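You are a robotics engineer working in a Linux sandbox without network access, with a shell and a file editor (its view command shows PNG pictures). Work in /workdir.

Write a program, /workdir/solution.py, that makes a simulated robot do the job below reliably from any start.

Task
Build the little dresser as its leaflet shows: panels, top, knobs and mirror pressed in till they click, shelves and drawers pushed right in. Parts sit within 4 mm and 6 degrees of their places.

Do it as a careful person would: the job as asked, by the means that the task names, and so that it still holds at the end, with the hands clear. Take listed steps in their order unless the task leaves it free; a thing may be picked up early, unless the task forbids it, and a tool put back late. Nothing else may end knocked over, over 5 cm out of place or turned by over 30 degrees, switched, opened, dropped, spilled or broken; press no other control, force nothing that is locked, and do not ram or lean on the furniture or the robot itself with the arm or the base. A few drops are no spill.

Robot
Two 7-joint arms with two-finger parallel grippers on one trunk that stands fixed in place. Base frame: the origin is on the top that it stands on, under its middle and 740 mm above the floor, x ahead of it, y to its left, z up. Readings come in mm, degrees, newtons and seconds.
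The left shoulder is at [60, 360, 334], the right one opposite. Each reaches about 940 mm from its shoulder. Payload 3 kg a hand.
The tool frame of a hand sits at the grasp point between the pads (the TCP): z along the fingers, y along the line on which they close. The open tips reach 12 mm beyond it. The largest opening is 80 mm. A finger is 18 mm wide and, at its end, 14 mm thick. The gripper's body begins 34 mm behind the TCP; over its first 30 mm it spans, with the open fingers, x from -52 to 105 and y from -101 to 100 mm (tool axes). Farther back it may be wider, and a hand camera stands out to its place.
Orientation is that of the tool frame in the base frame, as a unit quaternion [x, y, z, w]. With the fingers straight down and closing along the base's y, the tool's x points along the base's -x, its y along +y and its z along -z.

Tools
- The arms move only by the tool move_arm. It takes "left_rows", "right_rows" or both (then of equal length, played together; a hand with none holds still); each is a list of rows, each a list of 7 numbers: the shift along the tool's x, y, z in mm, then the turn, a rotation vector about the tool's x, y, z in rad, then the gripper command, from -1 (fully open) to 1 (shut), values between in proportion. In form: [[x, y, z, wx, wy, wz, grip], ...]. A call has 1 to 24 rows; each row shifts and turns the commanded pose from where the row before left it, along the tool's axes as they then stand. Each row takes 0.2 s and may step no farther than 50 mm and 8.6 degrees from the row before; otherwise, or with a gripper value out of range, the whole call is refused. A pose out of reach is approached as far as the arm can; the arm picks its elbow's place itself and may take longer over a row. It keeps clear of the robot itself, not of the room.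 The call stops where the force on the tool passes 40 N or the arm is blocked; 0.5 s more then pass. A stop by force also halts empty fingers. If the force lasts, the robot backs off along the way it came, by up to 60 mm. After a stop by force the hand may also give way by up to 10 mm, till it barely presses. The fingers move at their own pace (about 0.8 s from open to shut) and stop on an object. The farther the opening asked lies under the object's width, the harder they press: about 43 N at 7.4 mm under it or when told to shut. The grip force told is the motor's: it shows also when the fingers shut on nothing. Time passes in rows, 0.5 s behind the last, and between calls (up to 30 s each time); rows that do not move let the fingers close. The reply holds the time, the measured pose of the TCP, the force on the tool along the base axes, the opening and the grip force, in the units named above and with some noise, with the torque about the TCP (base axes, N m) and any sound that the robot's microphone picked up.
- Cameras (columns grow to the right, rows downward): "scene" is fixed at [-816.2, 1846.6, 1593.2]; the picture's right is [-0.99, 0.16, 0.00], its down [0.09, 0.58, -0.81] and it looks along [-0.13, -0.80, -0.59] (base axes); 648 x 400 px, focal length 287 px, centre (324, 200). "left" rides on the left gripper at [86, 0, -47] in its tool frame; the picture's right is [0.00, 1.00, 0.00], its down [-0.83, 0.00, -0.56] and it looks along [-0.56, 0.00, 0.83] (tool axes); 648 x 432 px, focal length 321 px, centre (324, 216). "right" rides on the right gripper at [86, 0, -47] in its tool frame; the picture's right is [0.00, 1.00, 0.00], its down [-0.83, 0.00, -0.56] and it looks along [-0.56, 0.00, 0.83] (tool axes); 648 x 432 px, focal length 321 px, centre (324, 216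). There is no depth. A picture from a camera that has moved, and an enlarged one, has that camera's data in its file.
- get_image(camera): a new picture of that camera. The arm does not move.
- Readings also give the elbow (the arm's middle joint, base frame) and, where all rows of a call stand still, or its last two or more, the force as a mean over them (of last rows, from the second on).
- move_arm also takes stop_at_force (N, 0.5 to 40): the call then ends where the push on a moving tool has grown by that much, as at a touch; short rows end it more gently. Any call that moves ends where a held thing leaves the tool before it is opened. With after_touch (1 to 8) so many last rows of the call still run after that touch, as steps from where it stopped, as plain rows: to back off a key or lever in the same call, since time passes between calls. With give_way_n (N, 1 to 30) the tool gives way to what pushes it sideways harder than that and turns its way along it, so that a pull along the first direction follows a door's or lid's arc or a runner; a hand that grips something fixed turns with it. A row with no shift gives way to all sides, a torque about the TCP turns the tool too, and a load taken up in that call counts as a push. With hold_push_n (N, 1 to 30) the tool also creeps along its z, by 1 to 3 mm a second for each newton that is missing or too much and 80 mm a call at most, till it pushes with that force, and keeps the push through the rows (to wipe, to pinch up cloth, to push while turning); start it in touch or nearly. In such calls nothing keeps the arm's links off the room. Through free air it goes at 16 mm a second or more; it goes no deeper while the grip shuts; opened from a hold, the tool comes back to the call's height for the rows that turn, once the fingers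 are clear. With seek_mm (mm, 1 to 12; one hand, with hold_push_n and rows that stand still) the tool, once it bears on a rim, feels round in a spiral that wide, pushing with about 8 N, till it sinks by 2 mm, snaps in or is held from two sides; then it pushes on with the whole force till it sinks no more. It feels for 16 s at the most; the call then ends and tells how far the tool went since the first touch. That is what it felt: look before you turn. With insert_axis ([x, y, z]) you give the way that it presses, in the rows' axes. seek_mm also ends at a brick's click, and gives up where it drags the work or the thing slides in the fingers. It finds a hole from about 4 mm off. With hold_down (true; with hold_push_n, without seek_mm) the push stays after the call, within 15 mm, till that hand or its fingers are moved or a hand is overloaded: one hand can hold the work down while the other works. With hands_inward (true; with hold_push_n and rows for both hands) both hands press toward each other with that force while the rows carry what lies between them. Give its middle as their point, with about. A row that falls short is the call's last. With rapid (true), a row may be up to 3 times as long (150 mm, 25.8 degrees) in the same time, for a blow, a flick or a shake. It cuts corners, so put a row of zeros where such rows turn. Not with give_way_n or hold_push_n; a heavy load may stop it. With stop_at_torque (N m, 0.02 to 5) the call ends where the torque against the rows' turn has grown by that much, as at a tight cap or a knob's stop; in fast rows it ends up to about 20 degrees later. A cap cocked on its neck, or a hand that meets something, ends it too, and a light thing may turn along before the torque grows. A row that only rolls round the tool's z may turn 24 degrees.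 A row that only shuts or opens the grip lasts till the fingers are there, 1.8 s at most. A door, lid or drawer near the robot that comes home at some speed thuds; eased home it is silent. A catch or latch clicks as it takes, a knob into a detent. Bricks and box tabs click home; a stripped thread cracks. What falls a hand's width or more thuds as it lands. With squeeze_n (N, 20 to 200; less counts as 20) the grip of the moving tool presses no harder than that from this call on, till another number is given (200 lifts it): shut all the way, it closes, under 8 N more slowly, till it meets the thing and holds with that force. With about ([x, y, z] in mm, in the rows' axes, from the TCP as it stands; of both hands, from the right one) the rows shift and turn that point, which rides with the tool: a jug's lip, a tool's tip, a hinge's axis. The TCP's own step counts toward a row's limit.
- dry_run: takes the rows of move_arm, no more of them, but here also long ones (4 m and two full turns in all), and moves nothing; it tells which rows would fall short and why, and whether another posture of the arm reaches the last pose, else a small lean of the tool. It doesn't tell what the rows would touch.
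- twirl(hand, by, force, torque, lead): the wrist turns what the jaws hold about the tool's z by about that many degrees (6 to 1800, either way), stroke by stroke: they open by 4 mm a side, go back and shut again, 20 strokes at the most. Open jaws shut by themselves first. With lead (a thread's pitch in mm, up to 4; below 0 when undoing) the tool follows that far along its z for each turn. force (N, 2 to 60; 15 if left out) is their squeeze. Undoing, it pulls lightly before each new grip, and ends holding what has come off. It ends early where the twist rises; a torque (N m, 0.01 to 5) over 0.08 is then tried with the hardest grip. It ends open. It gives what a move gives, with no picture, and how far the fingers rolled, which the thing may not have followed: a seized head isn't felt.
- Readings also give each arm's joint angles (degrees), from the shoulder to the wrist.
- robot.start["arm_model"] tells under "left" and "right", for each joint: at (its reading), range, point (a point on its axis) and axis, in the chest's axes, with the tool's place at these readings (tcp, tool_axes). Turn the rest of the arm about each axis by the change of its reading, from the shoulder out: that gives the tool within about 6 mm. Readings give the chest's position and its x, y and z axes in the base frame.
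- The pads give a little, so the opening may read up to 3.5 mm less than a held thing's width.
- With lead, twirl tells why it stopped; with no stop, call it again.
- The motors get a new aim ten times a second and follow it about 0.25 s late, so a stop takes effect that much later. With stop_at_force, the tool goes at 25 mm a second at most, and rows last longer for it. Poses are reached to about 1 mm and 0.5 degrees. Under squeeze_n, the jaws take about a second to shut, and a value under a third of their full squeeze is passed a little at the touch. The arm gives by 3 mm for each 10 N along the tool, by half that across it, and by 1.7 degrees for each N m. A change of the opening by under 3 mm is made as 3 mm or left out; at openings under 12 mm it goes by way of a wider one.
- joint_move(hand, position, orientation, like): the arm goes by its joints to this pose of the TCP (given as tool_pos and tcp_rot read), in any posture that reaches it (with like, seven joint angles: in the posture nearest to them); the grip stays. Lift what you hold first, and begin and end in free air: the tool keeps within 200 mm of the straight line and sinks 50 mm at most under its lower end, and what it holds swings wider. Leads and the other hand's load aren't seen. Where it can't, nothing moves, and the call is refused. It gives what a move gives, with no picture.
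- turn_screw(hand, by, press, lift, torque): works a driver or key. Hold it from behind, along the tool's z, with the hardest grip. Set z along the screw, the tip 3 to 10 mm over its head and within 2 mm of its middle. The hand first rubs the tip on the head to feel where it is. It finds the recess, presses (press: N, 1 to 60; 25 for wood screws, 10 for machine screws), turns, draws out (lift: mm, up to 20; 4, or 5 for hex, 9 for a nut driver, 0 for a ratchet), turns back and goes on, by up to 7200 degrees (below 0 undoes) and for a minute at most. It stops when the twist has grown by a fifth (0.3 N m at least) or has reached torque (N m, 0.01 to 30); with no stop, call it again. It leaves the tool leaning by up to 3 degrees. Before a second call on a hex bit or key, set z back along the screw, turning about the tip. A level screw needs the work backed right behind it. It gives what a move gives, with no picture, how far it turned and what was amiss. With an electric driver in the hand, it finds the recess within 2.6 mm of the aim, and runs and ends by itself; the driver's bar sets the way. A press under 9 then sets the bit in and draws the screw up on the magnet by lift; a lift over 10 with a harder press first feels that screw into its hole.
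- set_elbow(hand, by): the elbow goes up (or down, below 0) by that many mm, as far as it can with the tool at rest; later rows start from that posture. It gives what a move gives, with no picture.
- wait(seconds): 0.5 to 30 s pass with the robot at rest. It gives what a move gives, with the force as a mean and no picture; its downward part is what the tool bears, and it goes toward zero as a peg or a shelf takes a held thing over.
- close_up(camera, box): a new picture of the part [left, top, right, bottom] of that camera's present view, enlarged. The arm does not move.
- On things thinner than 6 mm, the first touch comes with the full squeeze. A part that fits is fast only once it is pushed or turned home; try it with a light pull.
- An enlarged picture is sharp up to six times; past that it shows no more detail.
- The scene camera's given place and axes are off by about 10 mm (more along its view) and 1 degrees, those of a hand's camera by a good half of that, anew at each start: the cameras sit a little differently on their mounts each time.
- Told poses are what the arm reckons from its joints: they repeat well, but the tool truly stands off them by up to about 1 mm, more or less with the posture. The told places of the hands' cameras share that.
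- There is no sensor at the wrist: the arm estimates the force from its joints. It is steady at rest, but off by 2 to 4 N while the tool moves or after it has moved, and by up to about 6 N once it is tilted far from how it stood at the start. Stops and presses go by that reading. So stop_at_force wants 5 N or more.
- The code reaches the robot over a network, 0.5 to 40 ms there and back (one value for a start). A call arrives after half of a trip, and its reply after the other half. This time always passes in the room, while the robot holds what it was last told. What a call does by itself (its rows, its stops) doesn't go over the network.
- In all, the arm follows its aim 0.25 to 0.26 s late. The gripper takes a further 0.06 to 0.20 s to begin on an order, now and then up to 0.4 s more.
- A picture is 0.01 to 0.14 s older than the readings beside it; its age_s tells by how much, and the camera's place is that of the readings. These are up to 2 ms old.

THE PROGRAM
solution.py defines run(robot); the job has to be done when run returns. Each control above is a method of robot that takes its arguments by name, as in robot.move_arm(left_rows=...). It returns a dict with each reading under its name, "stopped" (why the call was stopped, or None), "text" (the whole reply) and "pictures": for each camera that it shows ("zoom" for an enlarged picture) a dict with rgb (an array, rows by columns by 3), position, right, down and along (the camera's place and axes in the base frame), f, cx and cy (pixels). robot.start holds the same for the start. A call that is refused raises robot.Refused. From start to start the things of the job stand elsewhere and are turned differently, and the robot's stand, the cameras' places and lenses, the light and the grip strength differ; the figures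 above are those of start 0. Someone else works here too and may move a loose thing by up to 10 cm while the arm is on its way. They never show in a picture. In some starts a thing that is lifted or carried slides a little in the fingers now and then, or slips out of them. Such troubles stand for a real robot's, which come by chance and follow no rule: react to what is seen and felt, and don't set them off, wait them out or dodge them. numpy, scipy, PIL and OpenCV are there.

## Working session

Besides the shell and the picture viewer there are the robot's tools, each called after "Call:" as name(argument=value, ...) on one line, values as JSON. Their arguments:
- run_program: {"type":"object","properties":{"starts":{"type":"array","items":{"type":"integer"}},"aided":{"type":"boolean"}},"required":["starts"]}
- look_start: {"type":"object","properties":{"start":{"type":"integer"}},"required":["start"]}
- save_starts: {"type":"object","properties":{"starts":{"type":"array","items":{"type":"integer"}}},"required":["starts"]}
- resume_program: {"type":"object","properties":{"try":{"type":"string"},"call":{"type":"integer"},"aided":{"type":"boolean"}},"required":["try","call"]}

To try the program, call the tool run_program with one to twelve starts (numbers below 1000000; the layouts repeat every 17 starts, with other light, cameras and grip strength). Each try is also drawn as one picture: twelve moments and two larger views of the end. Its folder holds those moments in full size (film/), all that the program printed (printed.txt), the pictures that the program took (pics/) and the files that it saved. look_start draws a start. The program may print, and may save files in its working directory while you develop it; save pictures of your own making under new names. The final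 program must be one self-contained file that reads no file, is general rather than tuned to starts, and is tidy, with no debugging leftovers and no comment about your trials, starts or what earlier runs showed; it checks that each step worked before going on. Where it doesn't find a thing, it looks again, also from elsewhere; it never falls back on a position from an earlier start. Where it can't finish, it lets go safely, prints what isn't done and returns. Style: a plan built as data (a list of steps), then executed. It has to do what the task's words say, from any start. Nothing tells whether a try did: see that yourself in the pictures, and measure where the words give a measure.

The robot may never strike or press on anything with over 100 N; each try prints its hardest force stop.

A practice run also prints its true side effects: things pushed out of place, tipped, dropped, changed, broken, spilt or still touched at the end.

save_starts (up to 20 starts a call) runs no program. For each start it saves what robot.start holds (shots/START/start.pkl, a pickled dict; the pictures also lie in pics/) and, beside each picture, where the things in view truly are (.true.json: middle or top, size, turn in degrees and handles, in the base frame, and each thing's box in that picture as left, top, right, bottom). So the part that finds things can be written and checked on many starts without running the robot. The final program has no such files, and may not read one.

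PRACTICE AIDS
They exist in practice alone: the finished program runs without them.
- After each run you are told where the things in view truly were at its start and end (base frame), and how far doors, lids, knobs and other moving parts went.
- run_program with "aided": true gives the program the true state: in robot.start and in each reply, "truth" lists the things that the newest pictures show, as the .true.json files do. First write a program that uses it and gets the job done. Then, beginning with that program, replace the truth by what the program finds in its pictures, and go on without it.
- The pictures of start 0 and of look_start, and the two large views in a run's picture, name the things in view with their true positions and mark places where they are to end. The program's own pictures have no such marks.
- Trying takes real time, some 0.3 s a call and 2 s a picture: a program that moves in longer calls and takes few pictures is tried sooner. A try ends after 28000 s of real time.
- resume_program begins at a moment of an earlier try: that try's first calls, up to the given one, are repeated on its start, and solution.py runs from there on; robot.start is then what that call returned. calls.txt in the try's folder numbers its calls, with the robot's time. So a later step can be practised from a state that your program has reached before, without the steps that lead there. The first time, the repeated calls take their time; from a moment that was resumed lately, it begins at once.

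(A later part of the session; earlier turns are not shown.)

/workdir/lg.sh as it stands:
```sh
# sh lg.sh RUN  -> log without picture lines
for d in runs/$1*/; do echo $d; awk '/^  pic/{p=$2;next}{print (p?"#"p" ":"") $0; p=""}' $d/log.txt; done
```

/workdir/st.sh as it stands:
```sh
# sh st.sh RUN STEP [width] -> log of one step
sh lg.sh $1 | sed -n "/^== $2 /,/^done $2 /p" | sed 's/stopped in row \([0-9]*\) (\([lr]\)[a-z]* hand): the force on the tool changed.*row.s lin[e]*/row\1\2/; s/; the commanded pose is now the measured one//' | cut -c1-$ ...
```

Call:
run_program(starts=[119,127,128,129,130,131,132,133,134,135,136,137])

```text
start 119: the program ran to its end; ended at 1152 s after 975 calls; force stops 0; side effects: none; picture: runs/090_start119/film.png
truly, at the start (base frame, mm): dresser plinth middle [429.0, 23.0, 9.0], turned 161.0 degrees; slide-in shelf middle [532.0, 281.0, 49.0], turned 1.0 degrees; slide-in shelf middle [533.0, 240.0, 49.0], turned 1.0 degrees; little drawer middle [262.0, -89.0, 19.0], turned 180.0 degrees; little drawer middle [414.0, -116.0, 19.0], turned -180.0 degrees; little drawer middle [226.0, -234.0, 19.0], turned -146.0 degrees; back panel middle [531.0, 404.0, 80.0], turned 1.0 degrees; side panel middle [531.0, 363.0, 80.0], turned -89.0 degrees; side panel middle [532.0, 322.0, 80.0], turned -89.0 degrees; dresser top middle [257.0, 295.0, 14.0], turned 28.0 degrees; drawer knob middle [505.0, -196.0, 8.0], turned -91.0 degrees; round mirror middle [534.0, 199.0, 57.0], turned 1.0 degrees; dresser leaflet middle [646.0, -58.0, 133.0], turned -90.0 degrees; panel block middle [532.0, 302.0, 10.0], turned -89.0 degrees; knob block middle [425.0, -219.0, 9.0], turned -72.0 degrees; white corner tray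 middle [469.0, -440.0, 15.0], turned -90.0 degrees
truly, at the end (base frame, mm): dresser plinth middle [413.0, 42.0, 9.0], turned 75.0 degrees; slide-in shelf middle [416.0, 41.0, 100.0], turned 74.0 degrees; slide-in shelf middle [415.0, 41.0, 58.0], turned 74.0 degrees; little drawer middle [420.0, 40.0, 79.0], turned 75.0 degrees; little drawer middle [420.0, 39.0, 37.0], turned 75.0 degrees; little drawer middle [420.0, 40.0, 121.0], turned 75.0 degrees; back panel middle [370.0, 53.0, 79.0], turned -106.0 degrees; side panel middle [400.0, -16.0, 79.0], turned -105.0 degrees; side panel middle [431.0, 98.0, 79.0], turned 74.0 degrees; dresser top middle [413.0, 42.0, 154.0], turned 75.0 degrees; drawer knob middle [466.0, 27.0, 79.0], turned 75.0 degrees; drawer knob middle [466.0, 26.0, 37.0], turned -105.0 degrees; drawer knob middle [466.0, 27.0, 121.0], turned -105.0 degrees; round mirror middle [389.0, 48.0, 206.0], turned -106.0 degrees

start 127: the program ran to its end; ended at 1273 s after 1069 calls; force stops 0; side effects: none; picture: runs/090_start127/film.png
truly, at the start (base frame, mm): dresser plinth middle [373.0, 94.0, 9.0], turned 28.0 degrees; slide-in shelf middle [465.0, 300.0, 49.0], turned 15.0 degrees; slide-in shelf middle [476.0, 261.0, 49.0], turned 15.0 degrees; little drawer middle [436.0, -121.0, 19.0], turned 177.0 degrees; little drawer middle [229.0, -240.0, 19.0], turned -157.0 degrees; back panel middle [434.0, 419.0, 80.0], turned 15.0 degrees; side panel middle [444.0, 380.0, 80.0], turned -75.0 degrees; side panel middle [455.0, 340.0, 80.0], turned -75.0 degrees; dresser top middle [262.0, 284.0, 14.0], turned -21.0 degrees; round mirror middle [486.0, 221.0, 57.0], turned 15.0 degrees; dresser leaflet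 middle [628.0, -66.0, 133.0], turned -89.0 degrees; panel block middle [460.0, 320.0, 10.0], turned -75.0 degrees; knob block middle [430.0, -230.0, 9.0], turned -90.0 degrees; dish divider middle [265.0, 495.0, 35.0], turned -180.0 degrees; dish divider middle [265.0, 535.0, 35.0], turned -180.0 degrees
truly, at the end (base frame, mm): dresser plinth middle [354.0, 98.0, 9.0], turned 90.0 degrees; slide-in shelf middle [357.0, 97.0, 100.0], turned 91.0 degrees; slide-in shelf middle [356.0, 97.0, 58.0], turned 90.0 degrees; little drawer middle [361.0, 98.0, 79.0], turned 90.0 degrees; little drawer middle [361.0, 98.0, 37.0], turned 90.0 degrees; little drawer middle [362.0, 97.0, 121.0], turned 90.0 degrees; back panel middle [310.0, 97.0, 79.0], turned 90.0 degrees; side panel middle [356.0, 157.0, 79.0], turned 90.0 degrees; side panel middle [357.0, 39.0, 79.0], turned -89.0 degrees; dresser top middle [354.0, 98.0, 154.0], turned 90.0 degrees; drawer knob middle [409.0, 99.0, 37.0], turned -90.0 degrees; drawer knob middle [409.0, 98.0, 79.0], turned -90.0 degrees; drawer knob middle [410.0, 97.0, 121.0], turned -90.0 degrees; round mirror middle [330.0, 98.0, 206.0], turned -90.0 degrees
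press the top on: the right hand did not get where it should
press the top on: the top is not where it was

start 128: the program ran to its end; ended at 1275 s after 1035 calls; force stops 0; side effects: none; picture: runs/090_start128/film.png
truly, at the start (base frame, mm): dresser plinth middle [247.0, 50.0, 9.0], turned -59.0 degrees; slide-in shelf middle [490.0, 270.0, 49.0], turned 6.0 degrees; slide-in shelf middle [494.0, 229.0, 49.0], turned 6.0 degrees; little drawer middle [263.0, -113.0, 19.0], turned 166.0 degrees; little drawer middle [415.0, -60.0, 19.0], turned 176.0 degrees; little drawer middle [238.0, -267.0, 19.0], turned 175.0 degrees; back panel middle [478.0, 393.0, 80.0], turned 6.0 degrees; side panel middle [482.0, 352.0, 80.0], turned -84.0 degrees; side panel middle [486.0, 311.0, 80.0], turned -84.0 degrees; dresser top middle [305.0, 320.0, 14.0], turned -27.0 degrees; round mirror middle [498.0, 189.0, 57.0], turned 6.0 degrees; dresser leaflet middle [627.0, -95.0, 133.0], turned -88.0 degrees; panel block middle [488.0, 291.0, 10.0], turned -84.0 degrees; knob block middle [427.0, -244.0, 9.0], turned -88.0 degrees; dish divider middle [265.0, 495.0, 35.0], turned -180.0 degrees; dish divider middle [265.0, 535.0, 35.0], turned -180.0 degrees
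truly, at the end (base frame, mm): dresser plinth middle [332.0, 121.0, 9.0], turned 90.0 degrees; back panel middle [288.0, 121.0, 79.0], turned 90.0 degrees; side panel middle [335.0, 62.0, 79.0], turned -90.0 degrees; dresser top middle [332.0, 121.0, 154.0], turned 90.0 degrees; drawer knob middle [387.0, 121.0, 121.0], turned 90.0 degrees; drawer knob middle [387.0, 121.0, 79.0], turned 90.0 degrees; round mirror middle [308.0, 121.0, 206.0], turned -90.0 degrees
press knob 2 in: no grip gets the knob to its place
press knob 2 in: the knob is not between the fingers
press knob 2 in: the knob is not where it was

start 129: the program ran to its end; ended at 1012 s after 764 calls; force stops 0; side effects: none; picture: runs/090_start129/film.png
truly, at the start (base frame, mm): dresser plinth middle [393.0, 31.0, 9.0], turned -24.0 degrees; slide-in shelf middle [493.0, 295.0, 49.0], turned -6.0 degrees; slide-in shelf middle [488.0, 254.0, 49.0], turned -6.0 degrees; little drawer middle [194.0, -7.0, 19.0], turned -171.0 degrees; little drawer middle [411.0, -113.0, 19.0], turned -179.0 degrees; little drawer middle [199.0, -208.0, 19.0], turned 149.0 degrees; back panel middle [506.0, 417.0, 80.0], turned -6.0 degrees; side panel middle [502.0, 377.0, 80.0], turned -96.0 degrees; side panel middle [497.0, 336.0, 80.0], turned -96.0 degrees; dresser top middle [305.0, 214.0, 14.0], turned 17.0 degrees; round mirror middle [484.0, 214.0, 57.0], turned -6.0 degrees; dresser leaflet middle [623.0, -62.0, 133.0], turned -92.0 degrees; knob block middle [420.0, -212.0, 9.0], turned -86.0 degrees; panel block middle [495.0, 316.0, 10.0], turned -96.0 degrees; white corner tray middle [469.0, -440.0, 15.0], turned -90.0 degrees; dish divider middle [265.0, 495.0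, 35.0], turned -180.0 degrees
truly, at the end (base frame, mm): dresser plinth middle [464.0, 80.0, 54.0], turned 90.0 degrees; slide-in shelf middle [414.0, 80.0, 57.0], turned 90.0 degrees; slide-in shelf middle [372.0, 79.0, 57.0], turned 90.0 degrees; little drawer middle [53.0, 205.0, 17.0], turned -161.0 degrees; little drawer middle [393.0, 80.0, 62.0], turned 91.0 degrees; little drawer middle [436.0, 81.0, 62.0], turned 90.0 degrees; back panel middle [394.0, 80.0, 10.0], turned 90.0 degrees; side panel middle [394.0, 21.0, 57.0], turned -90.0 degrees; side panel middle [394.0, 139.0, 57.0], turned -90.0 degrees; dresser top middle [319.0, 79.0, 54.0], turned 90.0 degrees; drawer knob middle [358.0, -251.0, 8.0], turned 81.0 degrees; drawer knob middle [482.0, -268.0, 8.0], turned 122.0 degrees; round mirror middle [484.0, 214.0, 57.0], turned -6.0 degrees
press the top on: the right hand did not get where it should
press the top on: the top is not where it was
push drawer 3 in: the left arm was stopped on its way
push drawer 3 in: the drawer is not where it was
push drawer 3 in: no grip gets the drawer to its place
push drawer 3 in: no grip gets the drawer to its place
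push drawer 3 in: no grip gets the drawer to its place
push drawer 3 in: no grip gets the drawer to its place
push drawer 3 in: no grip gets the drawer to its place
FAILED 11

start 130: the program ran to its end; ended at 1254 s after 837 calls; force stops 0; side effects: dr drawer1 is still touched; picture: runs/090_start130/film.png
truly, at the start (base frame, mm): dresser plinth middle [425.0, 92.0, 9.0], turned 173.0 degrees; slide-in shelf middle [491.0, 294.0, 49.0], turned 10.0 degrees; slide-in shelf middle [499.0, 253.0, 49.0], turned 10.0 degrees; little drawer middle [166.0, 7.0, 19.0], turned -178.0 degrees; little drawer middle [441.0, -81.0, 19.0], turned 173.0 degrees; little drawer middle [184.0, -165.0, 19.0], turned -152.0 degrees; back panel middle [470.0, 415.0, 80.0], turned 10.0 degrees; side panel middle [477.0, 374.0, 80.0], turned -80.0 degrees; side panel middle [484.0, 334.0, 80.0], turned -80.0 degrees; dresser top middle [209.0, 195.0, 14.0], turned -72.0 degrees; round mirror middle [506.0, 213.0, 57.0], turned 10.0 degrees; dresser leaflet middle [644.0, -65.0, 133.0], turned -90.0 degrees; panel block middle [488.0, 314.0, 10.0], turned -80.0 degrees; dish divider middle [265.0, 495.0, 35.0], turned -180.0 degrees; dish divider middle [265.0, 535.0, 35.0], turned -180.0 degrees; dish divider middle [265.0, 575.0, 35.0], turned -180.0 degrees
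truly, at the end (base frame, mm): dresser plinth middle [486.0, 47.0, 54.0], turned 74.0 degrees; slide-in shelf middle [438.0, 60.0, 57.0], turned -106.0 degrees; slide-in shelf middle [398.0, 72.0, 57.0], turned 74.0 degrees; little drawer middle [457.0, 55.0, 62.0], turned 72.0 degrees; little drawer middle [319.0, -101.0, 48.0], turned 105.0 degrees; little drawer middle [184.0, -165.0, 19.0], turned -152.0 degrees; back panel middle [419.0, 65.0, 10.0], turned -106.0 degrees; side panel middle [435.0, 122.0, 57.0], turned 74.0 degrees; side panel middle [403.0, 8.0, 57.0], turned 74.0 degrees; dresser top middle [346.0, 86.0, 54.0], turned 74.0 degrees; round mirror middle [506.0, 213.0, 57.0], turned 10.0 degrees; knob block middle [430.0, -230.0, 9.0], turned -90.0 degrees; dresser leaflet middle [644.0, -65.0, 133.0], turned -90.0 degrees; pink corner tray middle [292.0, -440.0, 15.0], turned -90.0 degrees
push drawer 1 in: the drawer is not where it was
push drawer 1 in: no grip gets the drawer to its place
8:
           ~~~~~~~~~^^^^^^^^^^^^^^^^^^^
  File "solution.py", line 865, in move
    reply = self.cell.call("move_arm", **{self.name + "_rows": self.rows(poses[k:k + 24])}, **options)
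  File "solution.py", line 2520, in _c
    r=_call(s,control,**kw)
  File "solution.py", line 1080, in call
    self.reading = getattr(self.robot, control)(**arguments)
                   ~~~~~~~~~~~~~~~~~~~~~~~~~~~~^^^^^^^^^^^^^
           ~~~~~~~~~~~~^^
    nap()
    ~~~^^
       ~~~~~~~~~~~~~^^^^^^^^^^^^^^^^^^^^
  File "solution.py", line 2550, in _alarm
    def _alarm(*a): raise RuntimeError('too slow')
                    ^^^^^^^^^^^^^^^^^^^^^^^^^^^^^^
RuntimeError: too slow

start 131: the program ran to its end; ended at 1283 s after 1042 calls; force stops 0; side effects: none; picture: runs/090_start131/film.png
truly, at the start (base frame, mm): dresser plinth middle [308.0, 28.0, 9.0], turned -176.0 degrees; slide-in shelf middle [561.0, 278.0, 49.0], turned 10.0 degrees; slide-in shelf middle [568.0, 238.0, 49.0], turned 10.0 degrees; little drawer middle [444.0, -106.0, 19.0], turned 180.0 degrees; little drawer middle [220.0, -247.0, 19.0], turned -165.0 degrees; back panel middle [541.0, 400.0, 80.0], turned 10.0 degrees; side panel middle [548.0, 359.0, 80.0], turned -80.0 degrees; side panel middle [555.0, 319.0, 80.0], turned -80.0 degrees; dresser top middle [290.0, 281.0, 14.0], turned 31.0 degrees; drawer knob middle [486.0, -313.0, 8.0], turned -3.0 degrees; round mirror middle [575.0, 198.0, 57.0], turned 10.0 degrees; dresser leaflet middle [631.0, -103.0, 133.0], turned -89.0 degrees; knob block middle [424.0, -223.0, 9.0], turned -87.0 degrees; panel block middle [558.0, 299.0, 10.0], turned -80.0 degrees; white corner tray middle [469.0, -440.0, 15.0], turned -90.0 degrees; dish divider middle [265.0, 495.0, 35.0], turned -180.0 degrees
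truly, at the end (base frame, mm): dresser plinth middle [357.0, 118.0, 9.0], turned 90.0 degrees; slide-in shelf middle [359.0, 118.0, 100.0], turned -90.0 degrees; slide-in shelf middle [359.0, 118.0, 58.0], turned 90.0 degrees; little drawer middle [364.0, 118.0, 37.0], turned 90.0 degrees; little drawer middle [364.0, 118.0, 79.0], turned 90.0 degrees; little drawer middle [365.0, 118.0, 121.0], turned 90.0 degrees; back panel middle [313.0, 118.0, 79.0], turned -90.0 degrees; side panel middle [360.0, 177.0, 79.0], turned 90.0 degrees; side panel middle [360.0, 59.0, 79.0], turned 90.0 degrees; dresser top middle [357.0, 118.0, 154.0], turned 90.0 degrees; drawer knob middle [412.0, 118.0, 37.0], turned -90.0 degrees; drawer knob middle [412.0, 118.0, 79.0], turned 90.0 degrees; drawer knob middle [412.0, 118.0, 121.0], turned -90.0 degrees; round mirror middle [333.0, 118.0, 206.0], turned 90.0 degrees
press the top on: the right arm was stopped on its way
press the top on: the top is not where it was
press the top on: the right arm does not get there

start 132: the program ran to its end; ended at 1409 s after 1157 calls; force stops 0; side effects: none; picture: runs/090_start132/film.png
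truly, at the start (base frame, mm): dresser plinth middle [427.0, 76.0, 9.0], turned -165.0 degrees; slide-in shelf middle [403.0, 280.0, 49.0], turned -14.0 degrees; slide-in shelf middle [394.0, 240.0, 49.0], turned -14.0 degrees; little drawer middle [421.0, -67.0, 19.0], turned 173.0 degrees; little drawer middle [181.0, -214.0, 19.0], turned -179.0 degrees; back panel middle [432.0, 399.0, 80.0], turned -14.0 degrees; side panel middle [423.0, 359.0, 80.0], turned -104.0 degrees; side panel middle [413.0, 319.0, 80.0], turned -104.0 degrees; dresser top middle [164.0, 99.0, 14.0], turned 44.0 degrees; drawer knob middle [513.0, -268.0, 8.0], turned -162.0 degrees; round mirror middle [384.0, 200.0, 57.0], turned -14.0 degrees; dresser leaflet middle [644.0, -65.0, 133.0], turned -90.0 degrees; panel block middle [408.0, 299.0, 10.0], turned -104.0 degrees; knob block middle [423.0, -221.0, 9.0], turned -88.0 degrees; white corner tray middle [469.0, -440.0, 15.0], turned -90.0 degrees; dish divider middle [265.0, 495.0, 35.0], turned -180.0 degrees
truly, at the end (base frame, mm): dresser plinth middle [381.0, 40.0, 9.0], turned 0.0 degrees; little drawer middle [380.0, 33.0, 37.0], turned 0.0 degrees; little drawer middle [380.0, 30.0, 121.0], turned 0.0 degrees; little drawer middle [380.0, 33.0, 79.0], turned 0.0 degrees; back panel middle [381.0, 84.0, 79.0], turned 180.0 degrees; side panel middle [322.0, 38.0, 79.0], turned 180.0 degrees; dresser top middle [381.0, 40.0, 154.0], turned 0.0 degrees; drawer knob middle [380.0, -15.0, 79.0], turned 180.0 degrees; drawer knob middle [380.0, -18.0, 121.0], turned 0.0 degrees; drawer knob middle [380.0, -15.0, 37.0], turned 0.0 degrees; round mirror middle [381.0, 64.0, 206.0], turned 0.0 degrees
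stand the dresser up: the plinth is not where it was
stand the dresser up: the plinth has shifted
press the mirror in: no grip gets the mirror to its place

start 133: the program ran to its end; ended at 1268 s after 1066 calls; force stops 0; side effects: none; picture: runs/090_start133/film.png
truly, at the start (base frame, mm): dresser plinth middle [397.0, 52.0, 9.0], turned 29.0 degrees; slide-in shelf middle [413.0, 264.0, 49.0], turned 0.0 degrees; slide-in shelf middle [413.0, 223.0, 49.0], turned 0.0 degrees; little drawer middle [214.0, -21.0, 19.0], turned -168.0 degrees; little drawer middle [436.0, -129.0, 19.0], turned -169.0 degrees; little drawer middle [262.0, -183.0, 19.0], turned 176.0 degrees; back panel middle [412.0, 387.0, 80.0], turned 0.0 degrees; side panel middle [412.0, 346.0, 80.0], turned -90.0 degrees; side panel middle [412.0, 305.0, 80.0], turned -90.0 degrees; dresser top middle [128.0, 184.0, 14.0], turned -25.0 degrees; drawer knob middle [487.0, -214.0, 8.0], turned 93.0 degrees; drawer knob middle [521.0, -315.0, 8.0], turned -98.0 degrees; round mirror middle [413.0, 182.0, 57.0], turned 0.0 degrees; dresser leaflet middle [640.0, -5.0, 133.0], turned -89.0 degrees; panel block middle [412.0, 285.0, 10.0], turned -90.0 degrees; knob block middle [444.0, -241.0, 9.0], turned -101.0 degrees
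truly, at the end (base frame, mm): dresser plinth middle [400.0, 40.0, 9.0], turned -30.0 degrees; slide-in shelf middle [399.0, 38.0, 100.0], turned -30.0 degrees; slide-in shelf middle [399.0, 38.0, 58.0], turned -30.0 degrees; little drawer middle [396.0, 33.0, 121.0], turned -30.0 degrees; little drawer middle [397.0, 33.0, 79.0], turned -30.0 degrees; little drawer middle [396.0, 34.0, 37.0], turned -30.0 degrees; side panel middle [449.0, 8.0, 79.0], turned 150.0 degrees; side panel middle [347.0, 67.0, 79.0], turned -30.0 degrees; dresser top middle [400.0, 40.0, 154.0], turned -30.0 degrees; drawer knob middle [372.0, -7.0, 37.0], turned 150.0 degrees; drawer knob middle [373.0, -8.0, 79.0], turned 150.0 degrees; drawer knob middle [372.0, -8.0, 121.0], turned -30.0 degrees; round mirror middle [412.0, 61.0, 206.0], turned 150.0 degrees
press the mirror in: no grip gets the mirror to its place

start 134: the program ran to its end; ended at 1365 s after 1118 calls; force stops 0; side effects: none; picture: runs/090_start134/film.png
truly, at the start (base frame, mm): dresser plinth middle [283.0, 78.0, 9.0], turned -69.0 degrees; slide-in shelf middle [555.0, 281.0, 49.0], turned 16.0 degrees; slide-in shelf middle [566.0, 241.0, 49.0], turned 16.0 degrees; little drawer middle [190.0, -70.0, 19.0], turned -176.0 degrees; little drawer middle [383.0, -80.0, 19.0], turned -171.0 degrees; little drawer middle [240.0, -213.0, 19.0], turned -173.0 degrees; back panel middle [522.0, 399.0, 80.0], turned 16.0 degrees; side panel middle [533.0, 359.0, 80.0], turned -74.0 degrees; side panel middle [544.0, 320.0, 80.0], turned -74.0 degrees; dresser top middle [336.0, 258.0, 14.0], turned 11.0 degrees; round mirror middle [577.0, 202.0, 57.0], turned 16.0 degrees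; dresser leaflet middle [624.0, -64.0, 133.0], turned -89.0 degrees; panel block middle [550.0, 300.0, 10.0], turned -74.0 degrees; dish divider middle [265.0, 495.0, 35.0], turned -180.0 degrees; dish divider middle [265.0, 535.0, 35.0], turned -180.0 degrees; knob block middle [420.0, -227.0, 9.0], turned -94.0 degrees
truly, at the end (base frame, mm): dresser plinth middle [400.0, 80.0, 9.0], turned 0.0 degrees; little drawer middle [400.0, 73.0, 121.0], turned 0.0 degrees; little drawer middle [401.0, 73.0, 37.0], turned 0.0 degrees; little drawer middle [399.0, 72.0, 79.0], turned 0.0 degrees; side panel middle [341.0, 77.0, 79.0], turned 180.0 degrees; dresser top middle [400.0, 80.0, 154.0], turned 0.0 degrees; drawer knob middle [400.0, 24.0, 79.0], turned -180.0 degrees; drawer knob middle [400.0, 25.0, 121.0], turned 180.0 degrees; drawer knob middle [401.0, 25.0, 37.0], turned 0.0 degrees; round mirror middle [400.0, 104.0, 206.0], turned -180.0 degrees
push drawer 1 in: the drawer is not between the fingers
push drawer 1 in: the drawer is not where it was
push drawer 3 in: the right hand did not get where it should
push drawer 3 in: the drawer is not where it was
stand the dresser up: the plinth has shifted
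press the mirror in: no grip gets the mirror to its place

start 135: the program ran to its end; ended at 1340 s after 1093 calls; force stops 0; side effects: none; picture: runs/090_start135/film.png
truly, at the start (base frame, mm): dresser plinth middle [398.0, 364.0, 9.0], turned 48.0 degrees; slide-in shelf middle [520.0, 578.0, 49.0], turned 9.0 degrees; slide-in shelf middle [527.0, 538.0, 49.0], turned 9.0 degrees; little drawer middle [196.0, 232.0, 19.0], turned -145.0 degrees; little drawer middle [354.0, 188.0, 19.0], turned 177.0 degrees; back panel middle [500.0, 700.0, 80.0], turned 9.0 degrees; side panel middle [507.0, 659.0, 80.0], turned -81.0 degrees; side panel middle [514.0, 619.0, 80.0], turned -81.0 degrees; dresser top middle [219.0, 574.0, 14.0], turned -9.0 degrees; drawer knob middle [420.0, 60.0, 20.0], turned -90.0 degrees; drawer knob middle [481.0, 5.0, 8.0], turned -87.0 degrees; round mirror middle [534.0, 497.0, 57.0], turned 9.0 degrees; dish divider middle [265.0, 795.0, 35.0], turned -180.0 degrees; knob block middle [420.0, 60.0, 9.0], turned -90.0 degrees; brush cup middle [155.0, 807.0, 23.0], turned -90.0 degrees; dish divider middle [265.0, 835.0, 35.0], turned -180.0 degrees
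truly, at the end (base frame, mm): dresser plinth middle [442.0, 375.0, 9.0], turned 179.0 degrees; little drawer middle [443.0, 383.0, 121.0], turned 179.0 degrees; little drawer middle [441.0, 383.0, 79.0], turned 179.0 degrees; little drawer middle [442.0, 383.0, 37.0], turned 179.0 degrees; back panel middle [442.0, 331.0, 79.0], turned 180.0 degrees; side panel middle [383.0, 379.0, 79.0], turned 0.0 degrees; dresser top middle [442.0, 375.0, 154.0], turned 179.0 degrees; round mirror middle [442.0, 351.0, 206.0], turned 0.0 degrees
lay the dresser on its back: the plinth is not where it was
lay the dresser on its back: the dresser has caught while being tipped
push drawer 2 in: the drawer has slid in the fingers
push drawer 2 in: the drawer does not come down on the table
push drawer 2 in: the drawer does not come down on the table
push drawer 2 in: the drawer does not come down on the table
push drawer 3 in: the drawer has slid in the fingers
press knob 3 in: the left hand did not get where it should
press knob 3 in: the knob is not where it was

start 136: the program ran to its end; ended at 1142 s after 945 calls; force stops 0; side effects: none; picture: runs/090_start136/film.png
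truly, at the start (base frame, mm): dresser plinth middle [429.0, 23.0, 9.0], turned 161.0 degrees; slide-in shelf middle [532.0, 281.0, 49.0], turned 1.0 degrees; slide-in shelf middle [533.0, 240.0, 49.0], turned 1.0 degrees; little drawer middle [414.0, -116.0, 19.0], turned -180.0 degrees; little drawer middle [226.0, -234.0, 19.0], turned -146.0 degrees; back panel middle [531.0, 404.0, 80.0], turned 1.0 degrees; side panel middle [531.0, 363.0, 80.0], turned -89.0 degrees; side panel middle [532.0, 322.0, 80.0], turned -89.0 degrees; dresser top middle [257.0, 295.0, 14.0], turned 28.0 degrees; round mirror middle [534.0, 199.0, 57.0], turned 1.0 degrees; panel block middle [532.0, 302.0, 10.0], turned -89.0 degrees; dresser leaflet middle [646.0, -58.0, 133.0], turned -90.0 degrees; dish divider middle [265.0, 495.0, 35.0], turned -180.0 degrees; dish divider middle [265.0, 535.0, 35.0], turned -180.0 degrees; dish divider middle [265.0, 575.0, 35.0], turned -180.0 degrees; knob block middle [425.0, -219.0, 9.0], turned -72.0 degrees
truly, at the end (base frame, mm): dresser plinth middle [354.0, 98.0, 9.0], turned 90.0 degrees; slide-in shelf middle [357.0, 97.0, 100.0], turned 90.0 degrees; little drawer middle [362.0, 97.0, 121.0], turned 90.0 degrees; little drawer middle [362.0, 98.0, 37.0], turned 90.0 degrees; little drawer middle [362.0, 98.0, 79.0], turned 90.0 degrees; back panel middle [310.0, 97.0, 79.0], turned -90.0 degrees; side panel middle [358.0, 39.0, 79.0], turned -90.0 degrees; side panel middle [357.0, 157.0, 79.0], turned 90.0 degrees; dresser top middle [354.0, 98.0, 154.0], turned 90.0 degrees; drawer knob middle [410.0, 97.0, 121.0], turned -90.0 degrees; drawer knob middle [410.0, 98.0, 37.0], turned 90.0 degrees; drawer knob middle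 [410.0, 99.0, 79.0], turned 90.0 degrees; round mirror middle [330.0, 97.0, 206.0], turned -90.0 degrees
press knob 2 in: the knob is not between the fingers
press knob 2 in: the knob is not where it was
press knob 3 in: no grip gets the knob to its place

start 137: the program ran to its end; ended at 1060 s after 889 calls; force stops 0; side effects: none; picture: runs/090_start137/film.png
truly, at the start (base frame, mm): dresser plinth middle [408.0, 26.0, 9.0], turned -28.0 degrees; slide-in shelf middle [530.0, 276.0, 49.0], turned -13.0 degrees; slide-in shelf middle [520.0, 236.0, 49.0], turned -13.0 degrees; little drawer middle [226.0, -45.0, 19.0], turned 151.0 degrees; little drawer middle [420.0, -149.0, 19.0], turned 171.0 degrees; little drawer middle [216.0, -212.0, 19.0], turned 163.0 degrees; back panel middle [559.0, 395.0, 80.0], turned -13.0 degrees; side panel middle [549.0, 355.0, 80.0], turned -103.0 degrees; side panel middle [539.0, 316.0, 80.0], turned -103.0 degrees; dresser top middle [362.0, 309.0, 14.0], turned 87.0 degrees; drawer knob middle [523.0, -260.0, 8.0], turned 110.0 degrees; round mirror middle [511.0, 196.0, 57.0], turned -13.0 degrees; dresser leaflet middle [644.0, -65.0, 133.0], turned -90.0 degrees; knob block middle [426.0, -241.0, 9.0], turned -89.0 degrees; panel block middle [535.0, 296.0, 10.0], turned -103.0 degrees; white corner tray middle [469.0, -440.0, 15.0], turned -90.0 degrees
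truly, at the end (base frame, mm): dresser plinth middle [427.0, 63.0, 9.0], turned 75.0 degrees; slide-in shelf middle [431.0, 62.0, 100.0], turned 75.0 degrees; slide-in shelf middle [430.0, 63.0, 58.0], turned 75.0 degrees; little drawer middle [434.0, 61.0, 121.0], turned 75.0 degrees; little drawer middle [434.0, 61.0, 79.0], turned 75.0 degrees; little drawer middle [434.0, 61.0, 37.0], turned 75.0 degrees; back panel middle [384.0, 75.0, 79.0], turned 75.0 degrees; side panel middle [414.0, 5.0, 79.0], turned -105.0 degrees; side panel middle [445.0, 119.0, 79.0], turned -105.0 degrees; dresser top middle [427.0, 63.0, 154.0], turned 75.0 degrees; round mirror middle [404.0, 69.0, 206.0], turned -105.0 degrees
stand the dresser up: the plinth has shifted
```

```bash
cd /workdir; sh st.sh 090_start129 11 170 | head -50; echo; sh st.sh 090_start130 9 170 | head -120
```

```text
== 11 push drawer 3 in
carry drawer right 8.12 [0.0 28.0 -2.4 -0.0 127.3 -127.3] [200.0 95.5 0.0 90.0 0.0 0.0]
#79 measure drawer 0.79 [0.6 -1.3 -0.2 -0.0 -0.0 -0.2]
grip drawer right 4.90 [0.0 0.3 0.1 0.4 -0.1 0.3]
#80 in hand drawer 0.83 [-0.1 0.4 -0.8 -0.2 0.2 0.1]
set down [-0.5 0.3 -0.1 0.2 -0.2 -0.0]
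#81 measure drawer 0.89 [-0.1 -0.4 -0.1 0.0 0.0 -0.2]
carry drawer left 7.93 [-50.0 28.0 -34.0 100.8 100.8 -41.8] [213.1 93.1 88.9 0.0 0.0 135.0]
#82 measure drawer 0.85 [-0.6 -0.5 0.3 0.1 -0.0 0.3]
grip drawer left 2.40 [-0.6 0.3 0.8 0.0 0.0 0.3]
  STOP 844.90 stopped (left hand): the held thing left the tool None
TROUBLE the left arm was stopped on its way
LOST drawer 0.00 ['heard: snap', 'heard: thud']
TROUBLE the drawer is not where it was
#85 again drawer [87.9 221.5 0.0] 3 0.69 85.00 [111.9 166.1 36.9 -21.9 113.4 -117.6]
TROUBLE no grip gets the drawer to its place
TROUBLE no grip gets the drawer to its place
shove drawer False [175.9 208.9 27.1 117.8 -114.8 -20.2] [-50.0 -1.3 0.0]
#89 again drawer [48.2 208.6 0.0] 4 0.73 127.81 [66.1 163.5 37.2 -19.3 115.1 -119.0]
TROUBLE no grip gets the drawer to its place
TROUBLE no grip gets the drawer to its place
TROUBLE no grip gets the drawer to its place
done 11 False clock 977.40 cpu 396.71

== 9 push drawer 1 in
carry drawer right 8.12 [-50.0 28.0 -44.0 100.8 100.8 -41.8] [233.1 113.1 88.9 0.0 0.0 135.0]
#53 measure drawer 0.84 [-0.4 0.6 -0.1 -0.0 0.0 -0.0]
grip drawer right 2.70 [-0.2 0.5 0.1 -0.1 -0.3 -0.2]
#54 in hand drawer 0.83 [-0.6 -0.0 0.0 -0.1 0.1 -0.1]
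set down [0.4 -0.1 0.2 0.2 0.0 0.1]
#55 measure drawer 0.73 [-0.1 -0.3 0.0 -0.0 0.0 -0.4]
carry drawer right 5.59 [0.0 18.5 -5.0 0.0 180.0 0.0] False
#56 measure drawer 0.75 [0.1 0.5 0.2 0.0 0.0 0.4]
grip drawer right 36.70 [0.2 -0.3 -0.3 0.1 -0.0 0.1]
shows plinth 452
#57 measure plinth 0.71 [0.2 -0.1 0.3 -0.0 0.0 -0.1]
#58 in hand drawer 0.75 [-0.4 -0.1 -0.3 -0.3 0.2 -0.1]
#59 in hand drawer 0.76 [0.0 0.0 0.0 0.0 -0.1 -0.0]
shows plinth 432
measure plinth 0.70 [0.0 -0.0 0.2 -0.0 0.0 -0.0]
entered 77.60 [1.1 1.0 -1.7]
in 20.70 []
#60 adjust drawer 0.51 [-3.6 2.2 -0.3 0.0 -0.1 -0.0]
measure plinth 0.70 [-0.3 0.0 -0.1 0.0 0.0 0.1]
adjust drawer 0.50 [0.3 -0.3 0.1 0.0 0.0 -0.1]
TROUBLE the drawer is not where it was
#64 again drawer [452.7 44.0 0.0] 4 0.75 100.18 [438.7 60.5 106.5 0.4 -0.6 -107.8]
carry drawer left 8.28 [0.0 28.0 -87.2 89.4 -11.8 -11.8] [382.9 -88.5 0.0 61.5 80.2 80.2]
#65 measure drawer 0.81 [0.5 -0.3 0.4 0.0 0.0 -0.1]
grip drawer left 3.10 [-0.0 -0.5 -0.4 0.2 -0.1 0.1]
#66 in hand drawer 0.86 [-0.2 -0.0 -0.1 -0.2 -0.1 0.0]
set down [-0.8 0.2 -1.1 0.1 0.1 -0.1]
#67 measure drawer 0.88 [0.1 0.9 -0.0 -0.0 -0.0 0.2]
carry drawer left 5.24 [-50.0 28.0 -44.0 100.8 100.8 -41.8] [362.9 -91.5 0.0 75.7 58.1 58.1]
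#68 measure drawer 0.88 [0.5 0.1 0.1 -0.0 -0.0 0.1]
grip drawer left 2.70 [-0.6 -0.3 0.1 0.1 0.4 -0.3]
#69 in hand drawer 0.81 [-0.1 -0.0 -0.1 0.1 0.1 0.0]
set down [-0.0 0.6 0.3 -0.1 0.0 0.4]
#70 measure drawer 0.87 [0.1 0.2 0.1 0.0 0.0 0.0]
carry drawer left 4.08 [-50.0 28.0 -34.0 100.8 100.8 -41.8] [362.9 -88.5 0.0 61.5 80.2 80.2]
#71 measure drawer 0.83 [-0.1 0.0 -0.0 -0.0 0.0 -0.1]
grip drawer left 2.70 [-0.0 0.0 0.5 -0.2 -0.4 0.0]
#72 in hand drawer 0.80 [-0.4 -0.0 -0.2 0.1 0.1 -0.0]
set down [-0.4 -0.1 0.3 0.1 0.0 -0.1]
#73 measure drawer 0.89 [-0.0 0.2 -0.0 -0.0 0.0 -0.2]
carry drawer left 4.06 [-50.0 28.0 -34.0 100.8 100.8 -41.8] [362.9 -91.5 0.0 75.7 58.1 58.1]
#74 measure drawer 0.82 [-0.3 0.0 0.1 -0.0 0.0 0.0]
grip drawer left 2.70 [0.2 0.1 -0.2 0.1 0.0 -0.1]
#75 in hand drawer 0.81 [-0.9 -0.1 0.7 0.2 -0.2 0.0]
set down [0.4 0.1 0.1 -0.2 -0.0 0.1]
#76 measure drawer 0.85 [0.5 -0.2 0.0 -0.0 -0.0 -0.1]
carry drawer left 4.11 [-50.0 28.0 -34.0 100.8 100.8 -41.8] [362.9 -88.5 0.0 61.5 80.2 80.2]
#77 measure drawer 0.84 [-0.2 0.2 -0.1 0.0 0.0 0.0]
grip drawer left 2.70 [-0.3 -0.4 1.2 0.1 -0.5 0.1]
#78 in hand drawer 0.75 [-0.0 -0.0 0.0 0.1 0.1 0.1]
set down [-0.4 -0.2 -0.4 0.2 0.1 -0.2]
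#79 measure drawer 0.88 [0.1 -0.4 0.1 -0.0 -0.0 -0.0]
carry drawer left 4.11 [-50.0 28.0 -34.0 100.8 100.8 -41.8] [362.9 -91.5 0.0 75.7 58.1 58.1]
#80 measure drawer 0.84 [-0.3 0.2 -0.0 -0.0 0.0 0.0]
grip drawer left 2.70 [-0.2 0.1 0.6 0.0 0.1 -0.2]
#81 in hand drawer 0.80 [-0.9 -0.1 1.0 0.2 -0.2 0.0]
set down [-0.3 -1.1 1.2 0.1 -0.3 -0.2]
#82 measure drawer 0.86 [0.3 0.2 0.2 -0.0 0.0 -0.5]
carry drawer left 4.13 [-50.0 28.0 -34.0 100.8 100.8 -41.8] [362.9 -88.5 0.0 61.5 80.2 80.2]
#83 measure drawer 0.78 [-0.1 0.1 -0.1 0.0 0.0 0.0]
grip drawer left 2.70 [-0.1 0.4 0.3 -0.1 -0.4 -0.0]
#84 in hand drawer 0.77 [-0.2 -0.0 -0.2 0.1 -0.1 -0.0]
set down [0.0 -0.3 -0.4 0.2 0.0 -0.1]
#85 measure drawer 0.90 [-0.1 0.1 0.2 -0.0 0.0 0.1]
TROUBLE no grip gets the drawer to its place
carry drawer left 4.04 [-50.0 28.0 -34.0 100.8 100.8 -41.8] [362.9 -91.5 0.0 75.7 58.1 58.1]
#86 measure drawer 0.85 [-0.1 -0.2 -0.1 -0.0 0.0 -0.1]
grip drawer left 2.70 [0.5 0.7 0.4 -0.3 -0.1 0.4]
#87 in hand drawer 0.80 [-0.8 -0.1 1.1 0.2 -0.2 0.0]
set down [0.3 -0.6 0.2 -0.0 -0.1 -0.0]
#88 measure drawer 0.86 [-0.2 0.4 0.1 0.0 0.0 0.1]
carry drawer left 4.13 [-50.0 28.0 -34.0 100.8 100.8 -41.8] [362.9 -88.5 0.0 61.5 80.2 80.2]
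#89 measure drawer 0.82 [0.1 -0.2 0.1 -0.0 0.0 -0.0]
grip drawer left 2.70 [0.8 0.3 0.1 -0.1 -0.2 0.1]
#90 in hand drawer 0.74 [-0.1 -0.1 -0.1 0.2 0.1 -0.1]
set down [-0.7 -0.1 -0.4 0.1 0.2 -0.0]
#91 measure drawer 0.89 [0.2 0.1 0.0 -0.0 -0.0 -0.0]
carry drawer left 4.09 [-50.0 28.0 -34.0 100.8 100.8 -41.8] [362.9 -91.5 0.0 75.7 58.1 58.1]
#92 measure drawer 0.83 [-0.1 -0.2 0.2 -0.0 0.0 0.1]
grip drawer left 2.70 [0.1 -0.4 0.5 -0.1 -0.1 0.1]
#93 in hand drawer 0.82 [-1.0 -0.1 1.3 0.3 -0.2 0.0]
set down [-0.2 -0.4 -0.3 -0.2 0.3 -0.3]
#94 measure drawer 0.86 [0.7 -0.2 0.1 -0.0 -0.0 0.1]
carry drawer left 4.08 [-50.0 28.0 -34.0 100.8 100.8 -41.8] [362.9 -88.5 0.0 61.5 80.2 80.2]
#95 measure drawer 0.79 [-0.1 0.2 -0.0 -0.0 0.0 0.0]
grip drawer left 2.70 [-0.0 0.6 0.6 -0.6 -0.3 -0.1]
#96 in hand drawer 0.81 [-0.2 -0.0 -0.2 0.1 0.1 -0.1]
set down [-1.0 -0.1 -0.0 0.2 0.2 -0.1]
#97 measure drawer 0.87 [-0.1 0.5 0.0 -0.0 0.0 -0.0]
carry drawer left 4.07 [-50.0 28.0 -34.0 100.8 100.8 -41.8] [362.9 -91.5 0.0 75.7 58.1 58.1]
#98 measure drawer 0.80 [-0.1 -0.2 0.1 -0.0 0.0 0.0]
grip drawer left 2.70 [-0.2 -0.5 0.9 0.1 -0.1 -0.0]
#99 in hand drawer 0.81 [-0.8 -0.1 0.9 0.2 -0.1 0.0]
set down [0.2 -0.6 0.3 -0.2 -0.4 0.0]
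#100 measure drawer 0.85 [0.1 0.0 0.2 -0.0 0.0 -0.3]
carry drawer left 4.18 [-50.0 28.0 -34.0 100.8 100.8 -41.8] [362.9 -88.5 0.0 61.5 80.2 80.2]
#101 measure drawer 0.78 [-0.0 0.0 -0.0 -0.0 0.0 -0.0]
grip drawer left 2.70 [-0.1 -0.6 0.2 -0.2 -0.2 0.0]
```

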